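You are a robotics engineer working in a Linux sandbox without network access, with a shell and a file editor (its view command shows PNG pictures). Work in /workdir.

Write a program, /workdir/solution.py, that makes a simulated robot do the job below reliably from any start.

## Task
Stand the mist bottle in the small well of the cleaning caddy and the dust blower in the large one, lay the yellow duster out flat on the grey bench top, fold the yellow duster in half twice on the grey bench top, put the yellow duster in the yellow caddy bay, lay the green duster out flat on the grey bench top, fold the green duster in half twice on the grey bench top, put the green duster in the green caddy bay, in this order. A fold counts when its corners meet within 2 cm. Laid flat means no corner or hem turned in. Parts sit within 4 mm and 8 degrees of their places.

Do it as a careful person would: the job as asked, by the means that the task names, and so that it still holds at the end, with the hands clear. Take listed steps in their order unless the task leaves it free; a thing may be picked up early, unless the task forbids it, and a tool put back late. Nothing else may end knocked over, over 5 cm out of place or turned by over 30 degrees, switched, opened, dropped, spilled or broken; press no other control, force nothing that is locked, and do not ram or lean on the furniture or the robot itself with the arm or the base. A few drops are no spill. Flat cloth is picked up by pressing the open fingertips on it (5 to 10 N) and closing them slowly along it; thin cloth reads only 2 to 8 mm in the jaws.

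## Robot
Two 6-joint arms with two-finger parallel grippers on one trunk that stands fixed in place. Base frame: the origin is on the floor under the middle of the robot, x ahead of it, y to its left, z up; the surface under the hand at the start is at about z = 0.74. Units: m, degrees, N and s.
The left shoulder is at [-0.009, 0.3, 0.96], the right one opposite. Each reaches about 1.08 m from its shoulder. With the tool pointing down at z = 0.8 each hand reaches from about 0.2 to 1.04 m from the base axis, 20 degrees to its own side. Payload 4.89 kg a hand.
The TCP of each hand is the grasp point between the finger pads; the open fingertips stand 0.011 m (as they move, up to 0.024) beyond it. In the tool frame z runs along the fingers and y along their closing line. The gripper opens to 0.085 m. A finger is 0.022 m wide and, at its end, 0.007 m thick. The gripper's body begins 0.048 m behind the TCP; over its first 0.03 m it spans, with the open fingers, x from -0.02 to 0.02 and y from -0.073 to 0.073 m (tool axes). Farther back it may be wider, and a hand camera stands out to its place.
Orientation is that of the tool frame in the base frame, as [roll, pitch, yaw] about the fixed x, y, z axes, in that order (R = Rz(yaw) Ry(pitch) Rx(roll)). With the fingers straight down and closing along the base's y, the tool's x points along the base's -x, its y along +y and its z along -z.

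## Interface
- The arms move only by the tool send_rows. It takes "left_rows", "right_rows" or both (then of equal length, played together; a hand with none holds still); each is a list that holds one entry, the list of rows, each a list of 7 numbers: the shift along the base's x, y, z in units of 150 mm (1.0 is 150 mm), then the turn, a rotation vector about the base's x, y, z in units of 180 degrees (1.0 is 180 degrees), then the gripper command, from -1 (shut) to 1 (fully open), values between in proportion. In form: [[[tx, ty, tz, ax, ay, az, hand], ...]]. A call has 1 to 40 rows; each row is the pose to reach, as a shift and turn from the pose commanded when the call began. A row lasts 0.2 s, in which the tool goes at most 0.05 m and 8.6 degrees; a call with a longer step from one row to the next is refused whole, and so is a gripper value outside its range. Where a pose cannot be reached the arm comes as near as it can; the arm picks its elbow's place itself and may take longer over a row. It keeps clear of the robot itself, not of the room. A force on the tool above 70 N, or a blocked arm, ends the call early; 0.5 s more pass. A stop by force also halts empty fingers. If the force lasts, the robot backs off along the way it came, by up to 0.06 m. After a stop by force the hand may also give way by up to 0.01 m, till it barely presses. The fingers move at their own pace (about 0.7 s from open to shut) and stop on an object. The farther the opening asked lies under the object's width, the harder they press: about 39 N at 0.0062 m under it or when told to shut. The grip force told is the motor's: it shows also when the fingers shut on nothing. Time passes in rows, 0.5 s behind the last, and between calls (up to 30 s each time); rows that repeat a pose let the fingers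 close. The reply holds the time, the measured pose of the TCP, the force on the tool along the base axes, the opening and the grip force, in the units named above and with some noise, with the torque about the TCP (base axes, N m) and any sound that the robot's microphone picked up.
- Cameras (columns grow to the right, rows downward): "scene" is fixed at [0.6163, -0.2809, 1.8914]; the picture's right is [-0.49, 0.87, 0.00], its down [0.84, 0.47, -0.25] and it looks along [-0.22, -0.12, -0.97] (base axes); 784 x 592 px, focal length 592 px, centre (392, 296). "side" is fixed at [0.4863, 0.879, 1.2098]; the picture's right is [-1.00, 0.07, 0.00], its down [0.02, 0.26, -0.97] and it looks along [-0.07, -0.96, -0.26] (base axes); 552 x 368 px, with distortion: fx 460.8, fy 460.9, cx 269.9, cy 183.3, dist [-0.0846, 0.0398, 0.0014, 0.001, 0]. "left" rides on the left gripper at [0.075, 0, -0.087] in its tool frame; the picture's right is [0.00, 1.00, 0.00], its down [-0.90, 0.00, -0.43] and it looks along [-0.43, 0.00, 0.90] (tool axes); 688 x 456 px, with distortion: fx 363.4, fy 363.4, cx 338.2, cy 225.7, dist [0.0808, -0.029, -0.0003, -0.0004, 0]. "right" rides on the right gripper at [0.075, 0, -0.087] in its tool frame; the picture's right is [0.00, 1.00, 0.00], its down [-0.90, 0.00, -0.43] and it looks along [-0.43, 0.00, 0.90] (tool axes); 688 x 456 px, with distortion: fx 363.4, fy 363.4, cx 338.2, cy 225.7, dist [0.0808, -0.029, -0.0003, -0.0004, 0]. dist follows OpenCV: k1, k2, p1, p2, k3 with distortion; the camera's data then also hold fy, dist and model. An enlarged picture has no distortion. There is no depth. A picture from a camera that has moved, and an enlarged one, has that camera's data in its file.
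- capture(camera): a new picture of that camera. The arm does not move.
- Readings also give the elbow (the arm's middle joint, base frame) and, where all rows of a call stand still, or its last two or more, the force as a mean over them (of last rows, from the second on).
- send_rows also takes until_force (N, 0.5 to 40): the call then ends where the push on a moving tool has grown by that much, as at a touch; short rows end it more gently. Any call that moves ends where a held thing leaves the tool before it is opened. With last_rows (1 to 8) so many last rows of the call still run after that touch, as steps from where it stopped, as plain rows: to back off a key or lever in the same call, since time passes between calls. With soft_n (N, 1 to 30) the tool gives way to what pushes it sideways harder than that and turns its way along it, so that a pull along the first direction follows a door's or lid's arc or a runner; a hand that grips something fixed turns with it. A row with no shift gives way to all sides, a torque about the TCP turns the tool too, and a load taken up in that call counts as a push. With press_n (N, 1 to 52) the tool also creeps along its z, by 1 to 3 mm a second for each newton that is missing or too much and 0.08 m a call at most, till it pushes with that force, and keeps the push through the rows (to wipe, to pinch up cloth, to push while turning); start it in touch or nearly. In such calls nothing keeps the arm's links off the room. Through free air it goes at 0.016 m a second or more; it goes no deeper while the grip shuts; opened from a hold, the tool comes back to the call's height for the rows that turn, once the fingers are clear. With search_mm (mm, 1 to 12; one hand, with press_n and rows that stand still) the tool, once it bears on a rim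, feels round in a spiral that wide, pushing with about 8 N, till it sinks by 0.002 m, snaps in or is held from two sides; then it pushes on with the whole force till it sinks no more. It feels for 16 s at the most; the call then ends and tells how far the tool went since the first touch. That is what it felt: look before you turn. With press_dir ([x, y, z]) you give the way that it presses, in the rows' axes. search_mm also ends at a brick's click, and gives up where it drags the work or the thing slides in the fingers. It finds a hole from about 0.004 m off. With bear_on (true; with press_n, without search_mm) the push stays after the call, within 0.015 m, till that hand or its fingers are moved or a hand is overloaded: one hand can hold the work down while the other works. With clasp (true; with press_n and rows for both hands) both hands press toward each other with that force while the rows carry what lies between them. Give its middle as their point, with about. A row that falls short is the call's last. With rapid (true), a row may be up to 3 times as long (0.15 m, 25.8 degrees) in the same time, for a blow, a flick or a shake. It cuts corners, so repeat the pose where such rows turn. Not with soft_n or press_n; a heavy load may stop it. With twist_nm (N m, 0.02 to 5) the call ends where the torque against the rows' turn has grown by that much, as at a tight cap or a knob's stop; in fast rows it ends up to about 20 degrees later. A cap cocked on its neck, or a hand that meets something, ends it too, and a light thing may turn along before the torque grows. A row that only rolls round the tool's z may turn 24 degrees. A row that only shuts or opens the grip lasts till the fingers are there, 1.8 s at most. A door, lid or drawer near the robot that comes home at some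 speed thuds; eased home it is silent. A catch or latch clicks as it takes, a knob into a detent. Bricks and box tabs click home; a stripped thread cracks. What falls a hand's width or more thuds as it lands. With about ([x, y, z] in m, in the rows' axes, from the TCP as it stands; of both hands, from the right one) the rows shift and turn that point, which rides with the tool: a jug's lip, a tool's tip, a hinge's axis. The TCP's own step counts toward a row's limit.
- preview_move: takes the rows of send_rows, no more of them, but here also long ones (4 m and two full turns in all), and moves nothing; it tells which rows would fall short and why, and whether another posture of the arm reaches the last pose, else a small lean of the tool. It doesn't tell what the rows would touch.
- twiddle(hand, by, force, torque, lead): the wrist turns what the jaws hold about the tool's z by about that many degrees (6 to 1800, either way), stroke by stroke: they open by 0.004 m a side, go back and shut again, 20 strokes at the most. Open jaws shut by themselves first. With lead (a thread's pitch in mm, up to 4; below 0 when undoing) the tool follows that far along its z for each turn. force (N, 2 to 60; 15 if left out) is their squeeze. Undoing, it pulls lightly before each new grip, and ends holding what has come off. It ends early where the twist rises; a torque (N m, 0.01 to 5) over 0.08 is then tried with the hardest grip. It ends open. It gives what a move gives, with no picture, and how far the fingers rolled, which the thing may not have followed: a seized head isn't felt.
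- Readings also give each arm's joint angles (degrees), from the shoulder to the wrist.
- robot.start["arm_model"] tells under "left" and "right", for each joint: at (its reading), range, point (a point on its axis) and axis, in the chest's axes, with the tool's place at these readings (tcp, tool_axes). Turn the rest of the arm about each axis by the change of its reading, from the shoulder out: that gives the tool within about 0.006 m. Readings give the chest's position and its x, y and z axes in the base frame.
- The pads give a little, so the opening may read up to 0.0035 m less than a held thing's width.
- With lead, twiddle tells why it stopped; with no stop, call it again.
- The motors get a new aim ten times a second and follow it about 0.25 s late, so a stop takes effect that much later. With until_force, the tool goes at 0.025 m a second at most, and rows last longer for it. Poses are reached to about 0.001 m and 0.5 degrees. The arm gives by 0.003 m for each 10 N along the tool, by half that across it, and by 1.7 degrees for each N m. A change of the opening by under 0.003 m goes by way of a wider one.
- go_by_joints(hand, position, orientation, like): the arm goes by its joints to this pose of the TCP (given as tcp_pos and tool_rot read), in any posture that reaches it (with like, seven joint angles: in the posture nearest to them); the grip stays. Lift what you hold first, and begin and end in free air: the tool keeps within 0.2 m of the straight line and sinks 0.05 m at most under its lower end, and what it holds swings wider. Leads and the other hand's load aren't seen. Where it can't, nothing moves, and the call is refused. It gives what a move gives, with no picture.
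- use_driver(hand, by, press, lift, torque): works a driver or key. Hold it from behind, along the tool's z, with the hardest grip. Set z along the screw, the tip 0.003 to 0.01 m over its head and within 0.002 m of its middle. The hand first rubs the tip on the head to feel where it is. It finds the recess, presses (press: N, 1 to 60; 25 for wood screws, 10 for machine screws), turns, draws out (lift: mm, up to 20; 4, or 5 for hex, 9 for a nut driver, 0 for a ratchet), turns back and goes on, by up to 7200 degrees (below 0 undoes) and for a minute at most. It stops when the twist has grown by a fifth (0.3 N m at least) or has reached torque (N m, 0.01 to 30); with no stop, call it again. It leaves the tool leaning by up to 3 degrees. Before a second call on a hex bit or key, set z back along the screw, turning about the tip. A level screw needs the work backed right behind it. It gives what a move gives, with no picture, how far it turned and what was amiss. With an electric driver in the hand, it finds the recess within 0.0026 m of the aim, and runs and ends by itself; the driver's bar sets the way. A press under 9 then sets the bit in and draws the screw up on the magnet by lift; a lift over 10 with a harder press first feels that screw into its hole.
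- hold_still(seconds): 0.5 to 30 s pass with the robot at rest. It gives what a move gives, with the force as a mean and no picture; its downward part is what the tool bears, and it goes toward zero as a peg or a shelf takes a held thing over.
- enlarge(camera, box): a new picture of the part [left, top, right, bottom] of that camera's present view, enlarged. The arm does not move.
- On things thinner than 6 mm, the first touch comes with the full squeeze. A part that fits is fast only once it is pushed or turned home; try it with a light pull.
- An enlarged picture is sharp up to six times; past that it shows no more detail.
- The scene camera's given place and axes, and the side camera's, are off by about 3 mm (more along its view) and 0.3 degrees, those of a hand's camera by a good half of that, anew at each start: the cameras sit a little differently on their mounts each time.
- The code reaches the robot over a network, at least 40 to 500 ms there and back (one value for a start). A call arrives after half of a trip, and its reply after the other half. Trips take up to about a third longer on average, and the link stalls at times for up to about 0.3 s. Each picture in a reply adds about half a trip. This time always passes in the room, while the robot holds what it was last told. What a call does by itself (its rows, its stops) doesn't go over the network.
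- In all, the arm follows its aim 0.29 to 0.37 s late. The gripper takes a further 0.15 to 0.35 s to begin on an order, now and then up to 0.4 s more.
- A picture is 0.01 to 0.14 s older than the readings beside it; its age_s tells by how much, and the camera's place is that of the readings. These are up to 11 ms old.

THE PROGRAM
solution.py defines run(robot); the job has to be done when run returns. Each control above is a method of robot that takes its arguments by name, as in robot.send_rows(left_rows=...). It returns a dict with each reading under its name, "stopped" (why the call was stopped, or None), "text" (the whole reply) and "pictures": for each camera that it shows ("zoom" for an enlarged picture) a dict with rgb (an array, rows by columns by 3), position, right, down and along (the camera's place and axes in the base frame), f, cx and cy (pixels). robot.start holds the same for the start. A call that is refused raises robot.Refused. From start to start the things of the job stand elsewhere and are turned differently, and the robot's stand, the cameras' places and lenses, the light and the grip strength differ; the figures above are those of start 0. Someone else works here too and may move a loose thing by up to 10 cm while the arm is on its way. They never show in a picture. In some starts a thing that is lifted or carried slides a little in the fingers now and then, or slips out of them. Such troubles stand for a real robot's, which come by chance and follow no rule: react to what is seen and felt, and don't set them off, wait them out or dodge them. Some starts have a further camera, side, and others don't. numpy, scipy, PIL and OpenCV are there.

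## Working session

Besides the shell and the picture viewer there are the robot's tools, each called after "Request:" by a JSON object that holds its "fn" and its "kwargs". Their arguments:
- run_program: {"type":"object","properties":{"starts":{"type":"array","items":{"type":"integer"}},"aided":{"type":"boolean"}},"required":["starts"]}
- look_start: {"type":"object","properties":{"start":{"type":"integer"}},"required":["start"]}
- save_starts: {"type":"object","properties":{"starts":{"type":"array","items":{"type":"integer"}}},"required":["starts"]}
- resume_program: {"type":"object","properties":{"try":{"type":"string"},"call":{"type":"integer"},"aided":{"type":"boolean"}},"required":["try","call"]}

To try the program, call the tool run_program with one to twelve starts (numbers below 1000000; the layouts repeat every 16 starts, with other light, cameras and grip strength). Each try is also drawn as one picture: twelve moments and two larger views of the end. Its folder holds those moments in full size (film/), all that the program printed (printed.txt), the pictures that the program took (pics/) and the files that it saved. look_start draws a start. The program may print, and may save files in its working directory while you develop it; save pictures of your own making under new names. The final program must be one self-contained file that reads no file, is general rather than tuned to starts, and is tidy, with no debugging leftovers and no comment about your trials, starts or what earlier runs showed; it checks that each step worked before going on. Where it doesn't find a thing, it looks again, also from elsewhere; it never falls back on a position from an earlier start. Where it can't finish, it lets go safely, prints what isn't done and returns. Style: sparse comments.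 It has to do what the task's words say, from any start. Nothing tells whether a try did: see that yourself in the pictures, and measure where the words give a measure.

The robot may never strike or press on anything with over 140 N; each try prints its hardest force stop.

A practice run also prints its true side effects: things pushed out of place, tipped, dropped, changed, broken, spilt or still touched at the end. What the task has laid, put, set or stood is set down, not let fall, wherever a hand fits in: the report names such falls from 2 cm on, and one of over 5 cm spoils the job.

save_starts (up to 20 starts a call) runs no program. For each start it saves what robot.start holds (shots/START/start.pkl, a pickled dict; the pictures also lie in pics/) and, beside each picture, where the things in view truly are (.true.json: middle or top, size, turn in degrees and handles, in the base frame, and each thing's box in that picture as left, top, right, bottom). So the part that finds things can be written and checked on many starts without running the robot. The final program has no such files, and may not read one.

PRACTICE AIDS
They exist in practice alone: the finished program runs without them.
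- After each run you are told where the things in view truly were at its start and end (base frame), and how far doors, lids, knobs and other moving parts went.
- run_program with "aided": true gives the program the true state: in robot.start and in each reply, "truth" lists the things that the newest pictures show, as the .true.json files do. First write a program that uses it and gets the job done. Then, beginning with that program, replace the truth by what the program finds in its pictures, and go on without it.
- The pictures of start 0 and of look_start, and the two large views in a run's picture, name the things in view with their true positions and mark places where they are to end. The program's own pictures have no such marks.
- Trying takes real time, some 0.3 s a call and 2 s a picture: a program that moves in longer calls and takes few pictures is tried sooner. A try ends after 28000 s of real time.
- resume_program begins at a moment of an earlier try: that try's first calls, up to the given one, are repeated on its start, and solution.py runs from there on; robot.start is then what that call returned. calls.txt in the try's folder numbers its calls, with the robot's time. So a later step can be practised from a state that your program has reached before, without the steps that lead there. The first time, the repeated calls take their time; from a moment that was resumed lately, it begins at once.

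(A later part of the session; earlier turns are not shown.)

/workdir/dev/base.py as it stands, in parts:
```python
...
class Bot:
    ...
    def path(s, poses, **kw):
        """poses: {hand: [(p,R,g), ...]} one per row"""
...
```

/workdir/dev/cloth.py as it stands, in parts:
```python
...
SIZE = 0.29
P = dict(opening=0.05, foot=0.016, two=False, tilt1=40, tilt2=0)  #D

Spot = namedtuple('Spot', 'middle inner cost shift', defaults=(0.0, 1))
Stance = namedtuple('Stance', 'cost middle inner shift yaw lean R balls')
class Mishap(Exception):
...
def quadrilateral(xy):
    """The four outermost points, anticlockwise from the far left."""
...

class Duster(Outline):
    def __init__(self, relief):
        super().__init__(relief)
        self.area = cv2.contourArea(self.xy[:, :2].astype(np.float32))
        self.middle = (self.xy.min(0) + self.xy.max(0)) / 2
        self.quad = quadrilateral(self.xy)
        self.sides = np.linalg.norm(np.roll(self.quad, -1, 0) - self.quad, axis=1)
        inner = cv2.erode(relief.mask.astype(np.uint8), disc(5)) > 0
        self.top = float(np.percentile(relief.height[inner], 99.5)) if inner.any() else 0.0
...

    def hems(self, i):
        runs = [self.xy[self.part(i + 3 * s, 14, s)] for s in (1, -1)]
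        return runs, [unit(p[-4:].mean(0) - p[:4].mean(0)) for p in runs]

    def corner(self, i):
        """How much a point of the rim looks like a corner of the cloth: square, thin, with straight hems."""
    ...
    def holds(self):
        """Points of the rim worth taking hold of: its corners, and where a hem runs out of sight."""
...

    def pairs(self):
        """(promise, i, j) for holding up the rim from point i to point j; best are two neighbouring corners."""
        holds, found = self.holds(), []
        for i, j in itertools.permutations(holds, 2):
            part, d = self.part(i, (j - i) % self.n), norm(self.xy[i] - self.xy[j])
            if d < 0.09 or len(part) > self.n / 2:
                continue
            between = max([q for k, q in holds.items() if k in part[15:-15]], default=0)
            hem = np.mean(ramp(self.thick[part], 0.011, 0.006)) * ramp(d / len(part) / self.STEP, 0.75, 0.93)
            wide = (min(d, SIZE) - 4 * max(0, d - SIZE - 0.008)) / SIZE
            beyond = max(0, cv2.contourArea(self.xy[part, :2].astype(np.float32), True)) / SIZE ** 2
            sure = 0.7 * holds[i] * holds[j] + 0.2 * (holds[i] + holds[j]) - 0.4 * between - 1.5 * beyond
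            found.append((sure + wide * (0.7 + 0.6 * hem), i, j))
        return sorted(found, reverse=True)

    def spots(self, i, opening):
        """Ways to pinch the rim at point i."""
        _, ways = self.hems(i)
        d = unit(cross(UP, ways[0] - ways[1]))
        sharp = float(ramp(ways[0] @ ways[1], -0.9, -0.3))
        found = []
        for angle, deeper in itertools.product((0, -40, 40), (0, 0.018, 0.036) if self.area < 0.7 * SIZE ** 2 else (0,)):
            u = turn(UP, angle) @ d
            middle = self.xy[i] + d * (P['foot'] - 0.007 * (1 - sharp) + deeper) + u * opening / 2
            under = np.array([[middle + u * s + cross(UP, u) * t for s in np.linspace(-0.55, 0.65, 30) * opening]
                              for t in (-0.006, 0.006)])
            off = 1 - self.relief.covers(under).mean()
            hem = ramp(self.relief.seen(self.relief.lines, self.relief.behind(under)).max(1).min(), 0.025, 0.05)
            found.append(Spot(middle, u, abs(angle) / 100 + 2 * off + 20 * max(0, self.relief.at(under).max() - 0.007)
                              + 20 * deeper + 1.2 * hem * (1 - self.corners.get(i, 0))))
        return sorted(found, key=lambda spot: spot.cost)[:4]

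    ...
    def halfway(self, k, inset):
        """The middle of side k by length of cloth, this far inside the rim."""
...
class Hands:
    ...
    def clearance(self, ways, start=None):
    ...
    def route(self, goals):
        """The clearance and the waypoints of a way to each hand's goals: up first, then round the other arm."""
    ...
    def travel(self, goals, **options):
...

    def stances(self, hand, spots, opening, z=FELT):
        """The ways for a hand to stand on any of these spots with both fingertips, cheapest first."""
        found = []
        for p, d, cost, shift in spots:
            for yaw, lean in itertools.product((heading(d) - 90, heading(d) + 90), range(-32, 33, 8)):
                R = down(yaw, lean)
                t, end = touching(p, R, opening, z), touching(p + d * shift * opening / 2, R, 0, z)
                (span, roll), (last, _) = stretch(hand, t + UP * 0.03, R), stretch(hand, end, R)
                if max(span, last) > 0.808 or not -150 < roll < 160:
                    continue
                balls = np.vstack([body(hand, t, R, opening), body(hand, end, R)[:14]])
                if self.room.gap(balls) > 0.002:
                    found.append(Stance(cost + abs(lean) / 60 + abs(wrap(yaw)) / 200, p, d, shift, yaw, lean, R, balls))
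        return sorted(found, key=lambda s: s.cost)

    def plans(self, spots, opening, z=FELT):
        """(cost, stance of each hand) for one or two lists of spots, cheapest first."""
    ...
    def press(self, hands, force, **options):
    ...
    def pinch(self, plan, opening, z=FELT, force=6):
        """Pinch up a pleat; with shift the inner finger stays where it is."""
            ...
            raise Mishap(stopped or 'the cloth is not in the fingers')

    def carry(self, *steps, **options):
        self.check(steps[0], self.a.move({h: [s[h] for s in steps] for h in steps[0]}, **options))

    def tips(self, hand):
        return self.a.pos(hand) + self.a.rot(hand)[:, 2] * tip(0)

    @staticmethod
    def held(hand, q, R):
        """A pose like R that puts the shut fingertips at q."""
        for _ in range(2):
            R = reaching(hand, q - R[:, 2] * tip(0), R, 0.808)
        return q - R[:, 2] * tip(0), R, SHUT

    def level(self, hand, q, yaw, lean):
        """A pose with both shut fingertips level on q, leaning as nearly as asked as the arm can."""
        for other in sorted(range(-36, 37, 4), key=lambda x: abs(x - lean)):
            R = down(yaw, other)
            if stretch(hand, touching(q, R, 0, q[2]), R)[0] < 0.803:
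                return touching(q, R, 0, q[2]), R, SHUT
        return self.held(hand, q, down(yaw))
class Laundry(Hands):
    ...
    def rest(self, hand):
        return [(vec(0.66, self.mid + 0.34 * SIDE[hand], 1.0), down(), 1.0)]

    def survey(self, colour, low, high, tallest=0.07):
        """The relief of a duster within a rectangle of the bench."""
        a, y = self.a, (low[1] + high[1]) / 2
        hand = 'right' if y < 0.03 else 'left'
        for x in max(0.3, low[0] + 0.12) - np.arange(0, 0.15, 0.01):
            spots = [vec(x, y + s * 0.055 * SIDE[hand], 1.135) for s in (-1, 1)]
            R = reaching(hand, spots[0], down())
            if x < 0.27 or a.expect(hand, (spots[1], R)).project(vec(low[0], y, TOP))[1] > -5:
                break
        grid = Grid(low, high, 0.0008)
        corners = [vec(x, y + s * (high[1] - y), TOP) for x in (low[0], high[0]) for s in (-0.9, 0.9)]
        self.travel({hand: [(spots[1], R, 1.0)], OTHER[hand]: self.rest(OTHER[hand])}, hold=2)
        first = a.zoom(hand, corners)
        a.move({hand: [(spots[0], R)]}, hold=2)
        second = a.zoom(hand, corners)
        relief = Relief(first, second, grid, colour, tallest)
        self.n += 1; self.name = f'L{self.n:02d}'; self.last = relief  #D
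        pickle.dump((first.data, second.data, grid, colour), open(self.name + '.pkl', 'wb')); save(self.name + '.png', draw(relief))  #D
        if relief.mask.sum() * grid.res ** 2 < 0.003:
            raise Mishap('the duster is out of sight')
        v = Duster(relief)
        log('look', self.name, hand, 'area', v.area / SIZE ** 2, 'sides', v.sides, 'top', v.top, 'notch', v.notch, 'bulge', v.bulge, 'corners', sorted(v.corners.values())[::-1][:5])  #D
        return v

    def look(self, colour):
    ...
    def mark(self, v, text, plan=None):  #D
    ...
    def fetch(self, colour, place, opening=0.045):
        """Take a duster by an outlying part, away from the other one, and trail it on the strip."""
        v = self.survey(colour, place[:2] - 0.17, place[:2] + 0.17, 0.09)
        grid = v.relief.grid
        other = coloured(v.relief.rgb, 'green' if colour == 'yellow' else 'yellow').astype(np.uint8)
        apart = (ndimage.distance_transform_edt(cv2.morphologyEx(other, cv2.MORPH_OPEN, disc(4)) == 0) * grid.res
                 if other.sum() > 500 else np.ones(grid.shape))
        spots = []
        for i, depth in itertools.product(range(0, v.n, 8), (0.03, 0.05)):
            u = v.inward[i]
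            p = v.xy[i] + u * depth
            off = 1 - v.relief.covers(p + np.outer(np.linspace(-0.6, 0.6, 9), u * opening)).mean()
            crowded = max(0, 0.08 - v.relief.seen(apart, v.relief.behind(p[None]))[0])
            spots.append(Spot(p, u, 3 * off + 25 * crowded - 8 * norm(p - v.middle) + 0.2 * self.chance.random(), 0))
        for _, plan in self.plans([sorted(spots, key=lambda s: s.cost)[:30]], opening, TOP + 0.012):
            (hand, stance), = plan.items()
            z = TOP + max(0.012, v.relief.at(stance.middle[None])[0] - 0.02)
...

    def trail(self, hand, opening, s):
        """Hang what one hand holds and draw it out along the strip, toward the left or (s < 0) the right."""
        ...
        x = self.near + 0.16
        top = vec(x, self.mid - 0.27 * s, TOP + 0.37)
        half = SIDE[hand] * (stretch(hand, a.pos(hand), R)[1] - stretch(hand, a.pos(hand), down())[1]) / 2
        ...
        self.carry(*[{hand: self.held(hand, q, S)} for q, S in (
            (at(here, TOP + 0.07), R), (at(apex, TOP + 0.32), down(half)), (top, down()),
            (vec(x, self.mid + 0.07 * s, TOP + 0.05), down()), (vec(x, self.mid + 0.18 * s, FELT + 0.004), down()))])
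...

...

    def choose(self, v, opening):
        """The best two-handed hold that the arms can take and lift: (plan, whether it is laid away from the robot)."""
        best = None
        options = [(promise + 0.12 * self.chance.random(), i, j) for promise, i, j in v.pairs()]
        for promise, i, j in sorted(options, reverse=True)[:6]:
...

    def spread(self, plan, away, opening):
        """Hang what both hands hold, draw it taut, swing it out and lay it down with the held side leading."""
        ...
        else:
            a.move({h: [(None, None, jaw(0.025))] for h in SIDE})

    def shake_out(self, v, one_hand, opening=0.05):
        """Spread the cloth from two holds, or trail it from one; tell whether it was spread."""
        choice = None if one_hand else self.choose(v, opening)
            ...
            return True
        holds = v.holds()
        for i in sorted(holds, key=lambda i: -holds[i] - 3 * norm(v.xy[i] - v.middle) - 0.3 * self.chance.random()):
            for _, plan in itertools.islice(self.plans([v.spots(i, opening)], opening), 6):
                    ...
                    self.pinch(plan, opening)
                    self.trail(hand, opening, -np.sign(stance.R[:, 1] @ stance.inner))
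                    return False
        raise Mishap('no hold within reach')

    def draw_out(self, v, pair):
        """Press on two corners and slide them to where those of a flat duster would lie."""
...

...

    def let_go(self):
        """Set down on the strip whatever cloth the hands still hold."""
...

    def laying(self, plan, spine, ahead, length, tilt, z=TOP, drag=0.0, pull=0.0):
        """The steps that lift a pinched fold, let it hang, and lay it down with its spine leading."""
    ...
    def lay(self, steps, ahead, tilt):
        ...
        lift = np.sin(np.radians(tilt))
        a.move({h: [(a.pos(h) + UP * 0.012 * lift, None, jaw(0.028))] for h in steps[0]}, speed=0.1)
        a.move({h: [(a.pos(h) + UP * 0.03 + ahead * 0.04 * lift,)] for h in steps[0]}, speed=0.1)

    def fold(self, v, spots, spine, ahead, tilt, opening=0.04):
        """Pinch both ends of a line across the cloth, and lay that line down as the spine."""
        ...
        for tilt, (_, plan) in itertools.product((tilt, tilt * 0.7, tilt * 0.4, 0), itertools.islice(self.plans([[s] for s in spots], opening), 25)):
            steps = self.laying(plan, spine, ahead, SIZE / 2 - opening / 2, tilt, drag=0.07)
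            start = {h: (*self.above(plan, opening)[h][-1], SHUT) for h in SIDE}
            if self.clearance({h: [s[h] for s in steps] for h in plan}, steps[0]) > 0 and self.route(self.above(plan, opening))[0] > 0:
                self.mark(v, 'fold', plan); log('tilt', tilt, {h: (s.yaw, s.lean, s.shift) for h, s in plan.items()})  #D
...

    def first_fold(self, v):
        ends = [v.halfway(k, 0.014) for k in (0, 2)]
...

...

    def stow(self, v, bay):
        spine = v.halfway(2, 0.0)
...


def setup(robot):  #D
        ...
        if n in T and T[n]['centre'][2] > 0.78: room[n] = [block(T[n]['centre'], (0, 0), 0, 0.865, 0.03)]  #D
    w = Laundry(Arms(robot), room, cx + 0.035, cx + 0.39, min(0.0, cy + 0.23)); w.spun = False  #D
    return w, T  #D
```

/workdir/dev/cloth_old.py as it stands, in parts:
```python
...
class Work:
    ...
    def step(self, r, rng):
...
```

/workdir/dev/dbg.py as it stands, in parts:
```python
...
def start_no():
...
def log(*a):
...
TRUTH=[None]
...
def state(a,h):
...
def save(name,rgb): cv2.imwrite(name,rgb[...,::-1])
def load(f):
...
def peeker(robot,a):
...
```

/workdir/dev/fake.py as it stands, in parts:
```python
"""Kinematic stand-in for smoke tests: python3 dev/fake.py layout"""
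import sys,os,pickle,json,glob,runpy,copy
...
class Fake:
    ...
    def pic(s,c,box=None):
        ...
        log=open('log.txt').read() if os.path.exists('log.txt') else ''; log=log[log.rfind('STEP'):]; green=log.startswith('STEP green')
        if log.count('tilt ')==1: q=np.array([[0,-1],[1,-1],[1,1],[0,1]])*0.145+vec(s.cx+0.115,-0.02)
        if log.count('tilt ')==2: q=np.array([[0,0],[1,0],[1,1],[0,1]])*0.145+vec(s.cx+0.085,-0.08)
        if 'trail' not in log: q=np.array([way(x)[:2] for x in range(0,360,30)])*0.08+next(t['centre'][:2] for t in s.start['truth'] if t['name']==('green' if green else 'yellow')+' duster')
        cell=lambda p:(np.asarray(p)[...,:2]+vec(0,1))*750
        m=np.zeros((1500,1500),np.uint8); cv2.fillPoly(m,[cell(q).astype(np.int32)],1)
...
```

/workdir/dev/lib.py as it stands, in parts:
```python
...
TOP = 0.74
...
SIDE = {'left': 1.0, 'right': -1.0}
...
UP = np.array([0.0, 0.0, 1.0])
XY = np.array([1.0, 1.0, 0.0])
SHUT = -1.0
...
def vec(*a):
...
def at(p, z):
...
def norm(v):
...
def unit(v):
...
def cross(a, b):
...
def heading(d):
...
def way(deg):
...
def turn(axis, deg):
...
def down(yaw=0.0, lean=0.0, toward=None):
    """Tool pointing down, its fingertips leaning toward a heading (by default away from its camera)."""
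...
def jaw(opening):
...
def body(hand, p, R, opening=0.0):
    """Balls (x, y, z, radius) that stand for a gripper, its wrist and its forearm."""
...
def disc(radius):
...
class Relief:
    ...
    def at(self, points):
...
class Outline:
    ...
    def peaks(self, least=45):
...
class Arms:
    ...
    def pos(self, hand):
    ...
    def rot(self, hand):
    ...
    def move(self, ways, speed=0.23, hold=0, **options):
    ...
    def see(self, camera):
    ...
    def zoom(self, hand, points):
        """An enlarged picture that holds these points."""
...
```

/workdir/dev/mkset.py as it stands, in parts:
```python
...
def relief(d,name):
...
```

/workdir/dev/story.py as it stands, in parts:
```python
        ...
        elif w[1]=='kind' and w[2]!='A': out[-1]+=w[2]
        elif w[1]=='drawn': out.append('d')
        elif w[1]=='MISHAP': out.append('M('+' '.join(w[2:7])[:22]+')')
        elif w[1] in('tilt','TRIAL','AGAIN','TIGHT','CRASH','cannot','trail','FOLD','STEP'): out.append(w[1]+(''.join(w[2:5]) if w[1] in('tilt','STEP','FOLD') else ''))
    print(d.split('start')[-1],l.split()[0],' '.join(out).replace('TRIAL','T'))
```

View /tmp/m.png

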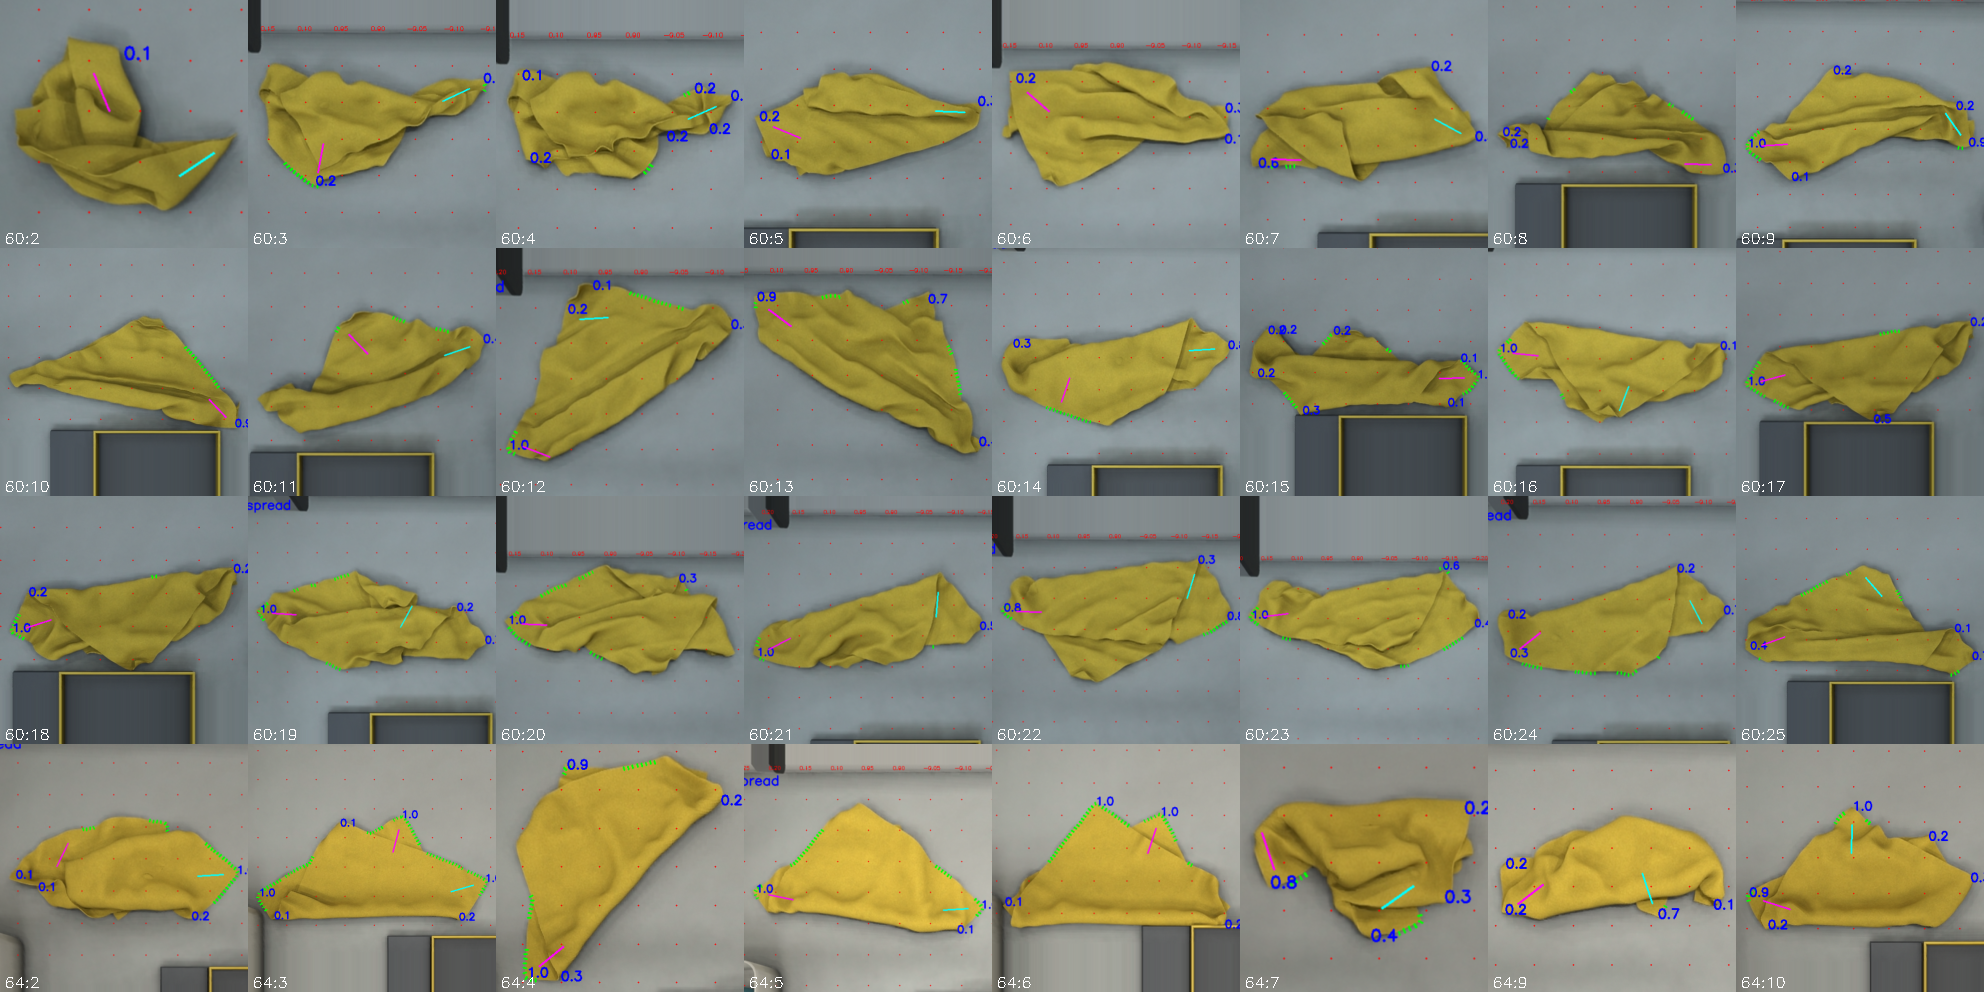

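```bash
cd /workdir; grep -h "note:" runs/017_start*/log.txt | cut -d' ' -f5- | sed 's/[0-9.]\+/N/g' | sort | uniq -c | sort -rn | head -8 | cut -c1-220
python3 - <<'E'
s=open('dev/cloth.py').read()
def rep(a,b,n=1):
    global s
    assert s.count(a)>=1,a
    s=s.replace(a,b)
def between(a,b,new):
    global s
    i=s.index(a); j=s.index(b,i); s=s[:i]+new+s[j:]
rep("Spot = namedtuple('Spot', 'middle inner cost shift', defaults=(0.0, 1))","Spot = namedtuple('Spot', 'middle inner cost shift slant', defaults=(0.0, 1, np.zeros(3)))")
between("class Duster(Outline):","    def hems(",'''def squared(xy):
    """Where the lines along the four sides of an outline meet, anticlockwise from the far left."""
    quad, lines = quadrilateral(xy), []
    for a, b in zip(quad, np.roll(quad, -1, 0)):
        u = unit(b - a)
        s, off = (xy - a) @ u / max(norm(b - a), 1e-6), (xy - a) @ cross(UP, u)
        side = xy[(np.abs(s - 0.5) < 0.38) & (np.abs(off) < 0.035), :2].astype(np.float32)
        if len(side) < 10:
            return quad
        dx, dy, x, y = cv2.fitLine(side, cv2.DIST_L1, 0, 1e-5, 1e-3).ravel()
        lines.append(cross(vec(x, y, 1), vec(x + dx, y + dy, 1)))
    meet = np.array([cross(lines[k - 1], lines[k]) for k in range(4)])
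    meet = meet * XY / np.where(np.abs(meet[:, 2:]) > 1e-6, meet[:, 2:], 1e-6)
    return np.where(np.linalg.norm(meet - quad, axis=1, keepdims=True) < 0.05, meet, quad)


class Duster(Outline):
    def __init__(self, relief):
        super().__init__(relief)
        self.share = cv2.contourArea(self.xy[:, :2].astype(np.float32)) / SIZE ** 2
        self.middle = (self.xy.min(0) + self.xy.max(0)) / 2
        inner = cv2.erode(relief.mask.astype(np.uint8), disc(5)) > 0
        self.top = float(np.percentile(relief.height[inner], 99.5)) if inner.any() else 0.0
        self.corners = {int(i): self.corner(i) for i in self.peaks(35)}
        self.quad = squared(self.xy)
        self.sides = np.linalg.norm(np.roll(self.quad, -1, 0) - self.quad, axis=1)
        self.tips = np.array([self.xy[np.argmin(np.linalg.norm(self.xy - p, axis=1))] for p in self.quad])
        self.blunt = np.linalg.norm(self.tips - self.quad, axis=1)
        quad = self.quad[:, :2].astype(np.float32)
        self.wavy = max(abs(cv2.pointPolygonTest(quad, tuple(map(float, p[:2])), True)) for p in self.xy)
        spokes = [turn(UP, -90 * k) @ (p - self.quad.mean(0)) for k, p in enumerate(self.quad)]
        self.square = self.quad.mean(0) + [turn(UP, 90 * k) @ unit(sum(spokes)) * SIZE / 2 ** 0.5 for k in range(4)]

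    def slack(self, i, j):
        """How much nearer two corners lie than those of a flat duster."""
        return norm(self.square[i] - self.square[j]) - norm(self.tips[i] - self.tips[j])

    def flat(self, leeway):
        return (self.share > 0.955 - 0.025 * leeway and self.sides.min() > SIZE - 0.011 - 0.01 * leeway and self.top < 0.018
                and self.blunt.max() < 0.008 + 0.02 * leeway ** 2 and self.wavy < 0.009 + 0.01 * leeway ** 2)

''')
rep("if self.area < 0.7 * SIZE ** 2 else","if self.share < 0.7 else")
rep("    def pairs(self):","    def pairs(self, widest):")
rep("if d < 0.09 or len(part) > self.n / 2:","if not 0.09 < d < widest or len(part) > self.n / 2:")
rep("for p, d, cost, shift in spots:","for p, d, cost, shift, slant in spots:")
rep("if max(span, last) > 0.808 or not -150 < roll < 160:","if max(span, last) > 0.808 or not -150 < roll < 160 or R[:, 2] @ slant < slant @ slant:")
rep("return [(vec(0.66, self.mid + 0.34 * SIDE[hand], 1.0), down(), 1.0)]","return [(vec(0.62, self.mid + 0.44 * SIDE[hand], 1.0), down(), 1.0)]")
rep("'area', v.area / SIZE ** 2, 'sides', v.sides, 'top', v.top, 'notch', v.notch, 'bulge', v.bulge,","'area', v.share, 'sides', v.sides, 'top', v.top, 'wavy', v.wavy, 'blunt', v.blunt,")
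between("        for _, plan in self.plans([sorted(spots","    def trail(",'''        hand = 'left' if place[1] > self.mid else 'right'
        for stance in self.stances(hand, sorted(spots, key=lambda s: s.cost)[:40], opening, TOP + 0.012):
            plan, z = {hand: stance}, TOP + max(0.012, v.relief.at(stance.middle[None])[0] - 0.02)
            if self.route(self.above(plan, opening, z))[0] > 0:
                self.mark(v, 'fetch', plan)  #D
                self.pinch(plan, opening, z, 7)
                self.carry({hand: self.held(hand, at(stance.middle, TOP + 0.47), stance.R)}, speed=0.15, hold=2)
                log('lifted', state(self.a, hand))  #D
                return self.trail(hand, opening, -SIDE[hand], 0.47)
        raise Mishap('no hold within reach')

''')
rep("def trail(self, hand, opening, s):","def trail(self, hand, opening, s, height=0.32):")
rep("top = vec(x, self.mid - 0.27 * s, TOP + 0.37)","top = vec(x, self.mid - 0.27 * s, TOP + max(0.37, height - 0.04))")
rep("(at(here, TOP + 0.07), R), (at(apex, TOP + 0.32), down(half))","(at(here, max(here[2], TOP + 0.07)), R), (at(apex, TOP + height), down(half))")
rep("def choose(self, v, opening):","def choose(self, v, opening, widest):")
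rep("in v.pairs()]","in v.pairs(widest)]")
rep("""            a.move({h: [(None, None, jaw(0.025))] for h in SIDE})

    def shake_out""","""            a.move({h: [(None, None, jaw(0.025))] for h in SIDE})
        return d

    def shake_out""")
between("    def shake_out(","        holds = v.holds()\n        for i in sorted",'''    def shake_out(self, v, widest, opening=0.05):
        """Spread the cloth from two holds no wider apart than given, or else trail it from one; tell the width."""
        choice = self.choose(v, opening, widest)
        if choice:
            self.mark(v, 'spread', choice[0])  #D
            self.pinch(choice[0], opening)
            return self.spread(*choice, opening)
''')
rep("""-np.sign(stance.R[:, 1] @ stance.inner))
                    return False""","""-np.sign(stance.R[:, 1] @ stance.inner))
                    return 0.0""")
between("    def draw_out(","    def let_go(",'''    def stroke(self, v, places, slides, force):
        """Press shut fingertips on one or two places and slide them; tell whether the arms could."""
        a = self.a
        spots = [[Spot(p, way(heading(u) + x), 0.1 * (x != 0)) for x in (0, 45, -45, 90)] for p, u in zip(places, slides)]
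        for _, plan in itertools.islice(self.plans(spots, 0.0), 20):
            above = self.above(plan, 0.0)
            slide = {h: slides[int(norm(s.middle - places[0]) > 1e-6)] for h, s in plan.items()}
            start = {h: (*above[h][-1][:2], SHUT) for h in SIDE}
            if self.clearance({h: [(start[h][0] + slide[h],)] for h in plan}, start) > 0 and self.route(above)[0] > 0:
                self.mark(v, 'stroke', plan)  #D
                self.travel(above)
                self.press(plan, force, press_dir=[0, 0, -1])
                a.move({h: [(a.pos(h) + slide[h],)] for h in plan}, speed=0.025, press_n=force, press_dir=[0, 0, -1])
                log('drawn' if len(plan) == 2 else 'rub', slides, *[state(a, h) for h in plan])  #D
                return True
        log('cannot draw')  #D
        return False

    def draw_out(self, v, pair):
        """Slide two corners to where those of a flat duster would lie."""
        ends = np.array([v.tips[k] + unit(v.square.mean(0) - v.square[k]) * max(0.01, 0.018 - v.blunt[k]) for k in pair])
        apart = unit(ends[1] - ends[0])
        slides = v.square[pair,] - v.tips[pair,]
        slides += np.outer((-0.5, 0.5), apart) * (v.slack(*pair) + 0.006) - np.outer(slides @ apart, apart)
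        x = (ends + slides)[:, 0]
        slides[:, 0] += max(0, self.near + 0.02 - x.min()) - max(0, x.max() - self.wall + 0.03)
        return self.stroke(v, ends, slides, 4 if v.blunt[pair,].max() < 0.008 else 10)

    def smooth(self, v, rub):
        """Roll out a corner that is turned under, or draw the corners apart."""
        k = int(np.argmax(v.blunt))
        if rub and v.blunt[k] > 0.008:
            inward = unit(v.square.mean(0) - v.square[k])
            return self.stroke(v, [v.tips[k] + inward * 0.01], [inward * 0.035], 15)
        for first in sorted(itertools.combinations(range(4), 2), key=lambda pair: -v.slack(*pair))[:3]:
            if self.draw_out(v, first):
                rest = tuple(k for k in range(4) if k not in first)
                if v.slack(*rest) > 0.012:
                    self.draw_out(v, rest)
                return True
        return False

    def flatten(self, colour, tries=60):
        strokes, rounds, idle, best, width = 0, 0, 0, 0.0, 0.0
        for _ in range(tries):
            try:
                v = self.look(colour)
                if v.flat(np.clip(rounds / 12 - 0.2, 0, 1)):
                    return v
                if v.share > 0.8 and v.sides.min() > SIZE - 0.075:
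                    if strokes < (2 if v.wavy > 0.022 else 5):
                        strokes, rounds = strokes + 1, rounds + 1
                        if self.smooth(v, strokes in (2, 4)):
                            continue
                    k = np.argmax(v.blunt)
                    v.corners.update({i: 1.5 for i in v.corners if v.blunt[k] > 0.008 and norm(v.xy[i] - v.tips[k]) < 0.03})
                diagonal = width > 0.25 and v.share < 0.6
                idle = 0 if v.share > best + 0.05 else idle + (not diagonal or idle == 0)
                strokes, best = 0, max(best, v.share)
                stuck = idle > (1 if v.share < 0.6 else 3) and v.share < 0.8
                widest = 0.8 * np.ptp(v.xy[:, 1]) if diagonal else 0.315 if v.share > 0.38 else 1.0
                width = self.shake_out(v, 0 if stuck else widest)
                if not width:
                    best, idle = 0.0, 0
            except Mishap as e:
                log('MISHAP', e, state(self.a, 'left'), state(self.a, 'right'))  #D
                self.let_go()
                if 'sight' in str(e): break  #D
            if time.time() - T0 > P.get('limit', 1e9): break  #D

''')
rep("""        a.move({h: [(a.pos(h) + UP * 0.012 * lift, None, jaw(0.028))] for h in steps[0]}, speed=0.1)
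        a.move({h: [(a.pos(h) + UP * 0.03 + ahead * 0.04 * lift,)] for h in steps[0]}, speed=0.1)""",
"""        a.move({h: [(a.pos(h) + UP * 0.012 * lift, None, jaw(0.028))] for h in steps[0]}, speed=0.1)
        a.move({h: [(a.pos(h) - a.rot(h)[:, 2] * 0.04 + UP * 0.01,)] for h in steps[0]}, speed=0.1)""")
rep("def fold(self, v, spots, spine, ahead, tilt, opening=0.04):","def fold(self, v, spots, spine, ahead, tilt, drag, opening=0.04):")
rep("tilt, drag=0.07)","tilt, drag=drag)")
rep("            start = {h: (*self.above(plan, opening)[h][-1], SHUT) for h in SIDE}\n            if self.clearance({h: [s[h] for s in steps] for h in plan}, steps[0]) > 0 and","            if self.clearance({h: [s[h] for s in steps] for h in plan}, steps[0]) > 0 and self.upright(plan, steps, tilt) and")
rep("    def first_fold(",'''    @staticmethod
    def upright(plan, steps, tilt):
        """Whether the hands keep their stance, but for the tilt, as they lay a fold down."""
        return all(np.degrees(Rot.from_matrix(step[h][1] @ s.R.T).magnitude()) < tilt + 12 for step in steps for h, s in plan.items())

    def first_fold(''')
between("    def first_fold(","    def stow(",'''    def first_fold(self, v, proud):
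        ends = [v.halfway(k, 0.014) for k in (0, 2)]
        across = unit(cross(UP, ends[0] - ends[1]))
        self.fold(v, [Spot(p + across * proud / 2, across, 0, 0) for p in ends], vec(self.near + 0.225, self.mid, 0), vec(1, 0, 0), 14, 0.05)

    def second_fold(self, v):
        edge, spine = v.halfway(1, 0.0), v.halfway(3, 0.0)
        u = unit(spine - edge)
        spots = [Spot(spine - u * 0.011, cross(UP, u), 0, 0), Spot(edge + u * 0.012, cross(UP, u), 0, 0, u * 0.33)]
        self.fold(v, spots, vec(self.near + 0.13, self.mid - 0.07, 0), vec(0, -1, 0), P['tilt2'], 0.07)

''')
rep("; w.spun = False","")
open('dev/cloth.py','w').write(s)
s=open('dev/story.py').read()
s=s.replace("elif w[1]=='drawn': out.append('d')","elif w[1]=='drawn': out.append('d')\n        elif w[1]=='rub': out.append('r')").replace("''.join(w[2:5]) if w[1] in('tilt','STEP','FOLD')","w[2] if w[1] in('tilt','STEP','FOLD')").replace("replace('TRIAL','T')","replace('trail','T')")
open('dev/story.py','w').write(s)
s=open('dev/fake.py').read()
s=s.replace("+vec(s.cx+0.115,-0.02)","+vec(s.cx+0.13,-0.02)").replace("        cell=lambda p","        if 'STOW' in log: q=np.array([[-1,-1],[1,-1],[1,1],[-1,1]])*0.07+eval(log[log.index('STOW')+5:].split()[0])[:2]\n        cell=lambda p")
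open('dev/fake.py','w').write(s)
E
cat > solution.py <<'E'
import sys; sys.path.insert(0,'/workdir/dev')
from cloth import *
def shot(a,h,name,points=None):
    p=a.see(h) if points is None else a.zoom(h,points)
    pickle.dump((p.data,TRUTH[0]),open(name+'.pkl','wb')); save(name+'.png',p.rgb)
def aim(target,dist,yaw,pitch):
    R=down(yaw,pitch-25.5); along=R@unit(vec(-.43,0,.9))
    return target-along*dist-R@vec(.075,0,-.087),R,1.0
@guarded
def run(robot):
    w,T=setup(robot); a=w.a; P['limit']=2300; P['tilt2']=20; P['peek']=peeker(robot,a)
    cx,cy,_=T['grey bench top']['top']
    bays=[at(T[n]['top'],0) for n in ('yellow caddy bay','green caddy bay')]
    bays=[b for b in bays if all(np.abs(b[:2]-T[n]['centre'][:2]).max()>0.11 for n in ('mist bottle','dust blower') if n in T)]
    colour='yellow'; place=np.array(T[colour+' duster']['centre'])
    for k in range(1 if os.environ.get('FAKE') else 6):
        if time.time()-T0>P['limit']-400: return
        log('STEP',colour)
        for _ in range(3*(place is not None)):
            try: w.fetch(colour,place); break
            except Mishap as e: log('MISHAP',e); w.let_go()
        place=None
        v=w.flatten(colour)
        if not v: return
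        try:
            e=(0.009,0.013)[(start_no()//2+k)%2]; log('FOLD',e)
            w.first_fold(v,e); v=w.look(colour)
            w.second_fold(v); v=w.look(colour)
            c=at(v.middle,TOP)
            w.travel({'left':[aim(c,0.38,-45,56)],'right':w.rest('right')},hold=2)
            shot(a,'left',f'F{w.n:02d}',[c+vec(x,y,0)*0.085 for x in(-1,1) for y in(-1,1)])
            w.stow(v,bays[0]); log('STOW',bays[0]); v=w.survey(colour,bays[0][:2]-0.13,bays[0][:2]+0.13); place=bays[0]
        except Mishap as e: log('MISHAP',e); w.let_go()
E
for L in 0 2 3 12 14; do timeout 250 python3 dev/fake.py $L 2>&1 | tail -5;  grep -E "MISHAP|TIGHT|tilt|FOLD|cannot|trail" /tmp/fake/000_start$L/log.txt | cut -c1-200 | head -12; done
```

```text
      4 note: left hand out of reach, approached as far as the arm can: row N (row N: the arm would meet the other arm; short by N m and N degrees)
      2 note: the right forearm leant on something, up to N N
      2 note: left hand out of reach, approached as far as the arm can: row N (row N: joint N at its end (N is at the shoulder); short by N m and N degrees)
ok 0 111
[18|1|c10] trail right 1
[86|5|c48] FOLD 0.009
[86|5|c48] tilt 14 {left:(89.89 0 0) right:(89.89 0 0)}
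[110|6|c62] MISHAP the fold is out of reach
ok 2 298
[18|2|c10] trail right 1
[131|8|c71] trail left 1
[220|14|c121] FOLD 0.013
[220|15|c121] tilt 14 {left:(-89.03 0 0) right:(-89.03 0 0)}
[244|16|c135] tilt 20 {left:(1.103 0 0) right:(1.103 32 0)}
ok 3 108
[18|1|c10] trail right 1
[30|2|c16] FOLD 0.013
[30|3|c16] tilt 14 {left:(-89.57 0 0) right:(-89.57 0 0)}
[54|4|c30] tilt 20 {right:(1.049 8 0) left:(1.049 32 0)}
  far left [0.873 0.129 0.827] 0.821 -80
  far right [ 0.874 -0.129  0.827] 0.823 99
ok 12 141
[18|2|c10] trail right 1
[64|4|c34] FOLD 0.009
[64|5|c34] tilt 14 {left:(-89.63 0 0) right:(-89.63 0 0)}
[88|6|c48] tilt 20 {left:(1.176 0 0) right:(1.176 32 0)}
ok 14 452
[18|2|c10] trail right 1
[232|15|c131] trail left 1
[428|25|c236] FOLD 0.013
[428|25|c236] tilt 14 {left:(-89.2 0 0) right:(-89.2 0 0)}
[452|26|c250] MISHAP the fold is out of reach
```

```bash
cd /workdir; grep -B3 -A1 "leant" runs/017_start*/log.txt | cut -c10-260; grep -B1 "at its end" runs/017_start*/log.txt | cut -c10-260
cat > /tmp/f2.py <<'E'
import sys,os; sys.path.insert(0,'/workdir/dev'); os.makedirs('/tmp/fake/000_start0',exist_ok=True); os.chdir('/tmp/fake/000_start0')
from cloth import *
class R_: start=pickle.load(open('/workdir/shots/0/start.pkl','rb'))
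w,T=setup(R_)
for rot in (0,20,40):
 for xs in (0.21,0.24):
  for sy in (-1,1):
    u=way(rot*1.0); c=vec(w.near+xs-0.075,0,0); edge,spine=c-u*0.075,c+u*0.075
    spots = [Spot(spine - u * 0.011, cross(UP, u), 0, 0), Spot(edge + u * 0.012, cross(UP, u), 0, 0, u * 0.33)]
    out=[]
    for cost,plan in itertools.islice(w.plans([[s] for s in spots],0.04),40):
        ahead=cross(UP,u)*sy
        for tilt in (20,10):
            steps=w.laying(plan,vec(w.near+0.125,0,0)+ahead*0.08,ahead,0.125,tilt,drag=0.05)
            cl=w.clearance({h:[s[h] for s in steps] for h in plan},steps[0])
            dev=max(np.degrees(Rot.from_matrix(step[h][1] @ s.R.T).magnitude()) for step in steps[:3] for h, s in plan.items())
            if cl>0: out.append((round(dev),round(cl,3),tilt,{h:(round(s.yaw),s.lean) for h,s in plan.items()})); break
    print(rot,xs,sy,len(out),sorted(out,key=lambda o:o[0])[:2])
E
python3 /tmp/f2.py
```

```text
start48/log.txt-[517|1657|c238] option 1.613 [0.696,-0.009] [0.775,-0.223] 13 1.612
start48/log.txt-[526|1670|c241] pressed left [0.7887, -0.1875, 0.7645] [-179.6, 32.0, 151.7] F[-0.75, -0.03, 3.2] w=0.0511 ff=0.9
start48/log.txt-[526|1670|c241] pressed right [1.0108, -0.1044, 0.7639] [179.7, 24.1, -153.3] F[-0.82, -0.53, 5.28] w=0.0506 ff=0.6
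start48/log.txt:[529|1679|c242]    note: the right forearm leant on something, up to 13 N
start48/log.txt-[529|1679|c242] pinched left [0.7984, -0.1671, 0.7672] [-179.7, 33.1, 151.6] F[-5.4, -3.8, 6.8] w=0.0026 ff=27.2
start48/log.txt-[529|1679|c242] pinched right [0.9996, -0.083, 0.7669] [-179.7, 24.4, -153.2] F[-0.6, -0.3, 3.0] w=0.0106 ff=26.8
start48/log.txt-[530|1683|c243]    note: left hand out of reach, approached as far as the arm can: row 1 (row 1: the arm would meet the other arm; short by 0.026 m and 1.0 degrees)
start48/log.txt:[530|1683|c243]    note: the right forearm leant on something, up to 12 N
start48/log.txt-[545|1739|c245] taut 0.2307 pull 1.8 spin -113.2 away False 0.0026 0.0096
start48/log.txt-[572|1801|c258] drawn (1 3) 0.05505 left [0.7163, 0.1474, 0.7656] [-179.9, 0.1, -133.2] F[1.1, -0.3, 3.9] w=0.0 ff=21.7 right [0.9875, -0.1136, 0.7674] [-180.0, 16.3, -178.4] F[-0.8, 0.1, 4.0] w=0.0 ff=22.7
start48/log.txt:[580|1824|c262]    note: left hand out of reach, approached as far as the arm can: row 5 (row 5: joint 3 at its end (1 is at the shoulder); short by 0.001 m and 0.0 degrees)

start61/log.txt-[1135|2630|c608] look L51 right area 0.9462 sides [0.25,0.281,0.284,0.286] top 0.01166 notch 0.002785 bulge 0.02418 corners (1 0.9945 0.926 0.2948 0)
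start61/log.txt:[1143|2647|c612]    note: left hand out of reach, approached as far as the arm can: row 5 (row 5: joint 3 at its end (1 is at the shoulder); short by 0.0 m and 0.0 degrees)
0 0.21 -1 2 [(0, 0.006, 10, {'left': (0, 8), 'right': (0, 32)}), (10, 0.004, 20, {'right': (0, 8), 'left': (0, 32)})]
0 0.21 1 2 [(0, 0.006, 10, {'right': (0, 8), 'left': (0, 32)}), (10, 0.004, 20, {'left': (0, 8), 'right': (0, 32)})]
0 0.24 -1 0 []
0 0.24 1 0 []
20 0.21 -1 8 [(0, 0.001, 10, {'left': (20, 8), 'right': (20, 32)}), (0, 0.015, 20, {'left': (200, -8), 'right': (20, 24)})]
20 0.21 1 8 [(12, 0.013, 20, {'left': (200, -16), 'right': (20, 32)}), (16, 0.001, 20, {'left': (20, 8), 'right': (20, 32)})]
20 0.24 -1 4 [(0, 0.006, 10, {'left': (200, -16), 'right': (20, 32)}), (4, 0.001, 10, {'left': (20, 8), 'right': (20, 32)})]
20 0.24 1 4 [(12, 0.013, 20, {'left': (200, -16), 'right': (20, 32)}), (16, 0.001, 20, {'left': (20, 8), 'right': (20, 32)})]
40 0.21 -1 19 [(0, 0.007, 20, {'left': (40, 0), 'right': (40, 24)}), (0, 0.016, 20, {'left': (40, 0), 'right': (40, 32)})]
40 0.21 1 19 [(14, 0.002, 20, {'left': (220, -24), 'right': (40, 32)}), (16, 0.015, 20, {'left': (220, -16), 'right': (40, 24)})]
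40 0.24 -1 7 [(0, 0.023, 20, {'left': (220, -16), 'right': (40, 24)}), (0, 0.023, 20, {'left': (220, -16), 'right': (40, 32)})]
40 0.24 1 7 [(14, 0.002, 20, {'left': (220, -24), 'right': (40, 32)}), (16, 0.015, 20, {'left': (220, -16), 'right': (40, 24)})]
```

```bash
cd /workdir; cat > /tmp/g.py <<'E'
import sys; sys.path.insert(0,'/workdir/dev')
from dbg import *
E=lambda e:Rot.from_euler('xyz',e,degrees=True).as_matrix()
for L,Rr in (((vec(0.7887,-0.1875,0.7645),E([-179.6,32,151.7])),(vec(1.0108,-0.1044,0.7639),E([179.7,24.1,-153.3]))),((vec(0.7984,-0.1671,0.7672),E([-179.7,33.1,151.6])),(vec(0.9996,-0.083,0.7669),E([-179.7,24.4,-153.2]))),
  ((vec(0.4779,-0.3399,1.0224),E([-173.1,4.2,-179.8])),(vec(0.6624,-0.3355,1.0068),E([179.9,0.1,-179.6])))):
    a,b=body('left',*L),body('right',*Rr); d=np.linalg.norm(a[:,None,:3]-b[None,:,:3],axis=2)-a[:,None,3]-b[None,:,3]
    for k in np.argsort(d.ravel())[:3]: i,j=np.unravel_index(k,d.shape); print(i,j,round(d[i,j],4),a[i].round(3),b[j].round(3))
    print()
s=pickle.load(open('/workdir/shots/0/start.pkl','rb'))
for j in s['arm_model']['right']['joints'] if 'joints' in s['arm_model']['right'] else [s['arm_model']['right']]: print(j)
p=np.array(s['right_tcp_pos']); print(body('right',p,E(s['right_tool_rot']))[14:].round(3), s['right_elbow'])
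E
python3 /tmp/g.py
```

```text
9 16 0.0287 [ 0.724 -0.151  0.883  0.045] [ 0.832 -0.164  0.946  0.052]
8 16 0.0334 [ 0.74  -0.16   0.854  0.045] [ 0.832 -0.164  0.946  0.052]
10 16 0.035 [ 0.705 -0.141  0.917  0.045] [ 0.832 -0.164  0.946  0.052]

9 16 0.0121 [ 0.731 -0.13   0.884  0.045] [ 0.82  -0.144  0.947  0.052]
10 16 0.0168 [ 0.712 -0.12   0.918  0.045] [ 0.82  -0.144  0.947  0.052]
8 16 0.0196 [ 0.748 -0.139  0.855  0.045] [ 0.82  -0.144  0.947  0.052]

14 16 0.0003 [ 0.46  -0.311  1.262  0.052] [ 0.562 -0.328  1.249  0.052]
11 16 0.0048 [ 0.462 -0.314  1.24   0.045] [ 0.562 -0.328  1.249  0.052]
10 16 0.0122 [ 0.465 -0.318  1.201  0.045] [ 0.562 -0.328  1.249  0.052]

{'at': [-44.13, -13.81, 0.0, 119.56, 105.85, 90.05, -44.2], 'range': [[-170.0, 170.0], [-95.0, 112.0], [0.0, 0.0], [2.0, 164.0], [-66.0, 273.0], [-170.0, 170.0], [-175.0, 175.0]], 'point': [[0.06, -0.42, 0.0], [0.1561, -0.321, 0.0], [0.1561, -0.321, 0.0], [-0.0079, -0.3444, 0.4127], [0.2629, -0.6071, 0.3063], [0.3513, -0.5159, 0.3063], [0.4231, -0.5857, 0.2064]], 'axis': [[0.0, 0.0, 1.0], [0.6963, 0.7177, 0.0], [0.0, 0.0, 0.0], [0.6963, 0.7177, 0.0], [-0.6963, -0.7177, 0.0], [-0.7177, 0.6963, -0.0016], [0.0005, -0.0018, -1.0]], 'slides': [False, False, False, False, False, False, False], 'tcp': [0.4232, -0.586, 0.0644], 'tool_axes': [[-1.0, -0.0011, -0.0005], [-0.0011, 1.0, -0.0018], [0.0005, -0.0018, -1.0]]}
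[[ 0.423 -0.585  1.266  0.052]
 [ 0.387 -0.551  1.266  0.052]
 [ 0.352 -0.516  1.266  0.052]
 [ 0.32  -0.548  1.266  0.052]
 [ 0.289 -0.58   1.266  0.052]
 [ 0.258 -0.612  1.266  0.052]
 [ 0.217 -0.572  1.278  0.052]
 [ 0.176 -0.532  1.29   0.052]
 [ 0.135 -0.493  1.302  0.052]
 [ 0.094 -0.453  1.314  0.052]
 [ 0.053 -0.413  1.326  0.052]
 [ 0.012 -0.373  1.338  0.052]] [-0.007, -0.3419, 1.3729]
```

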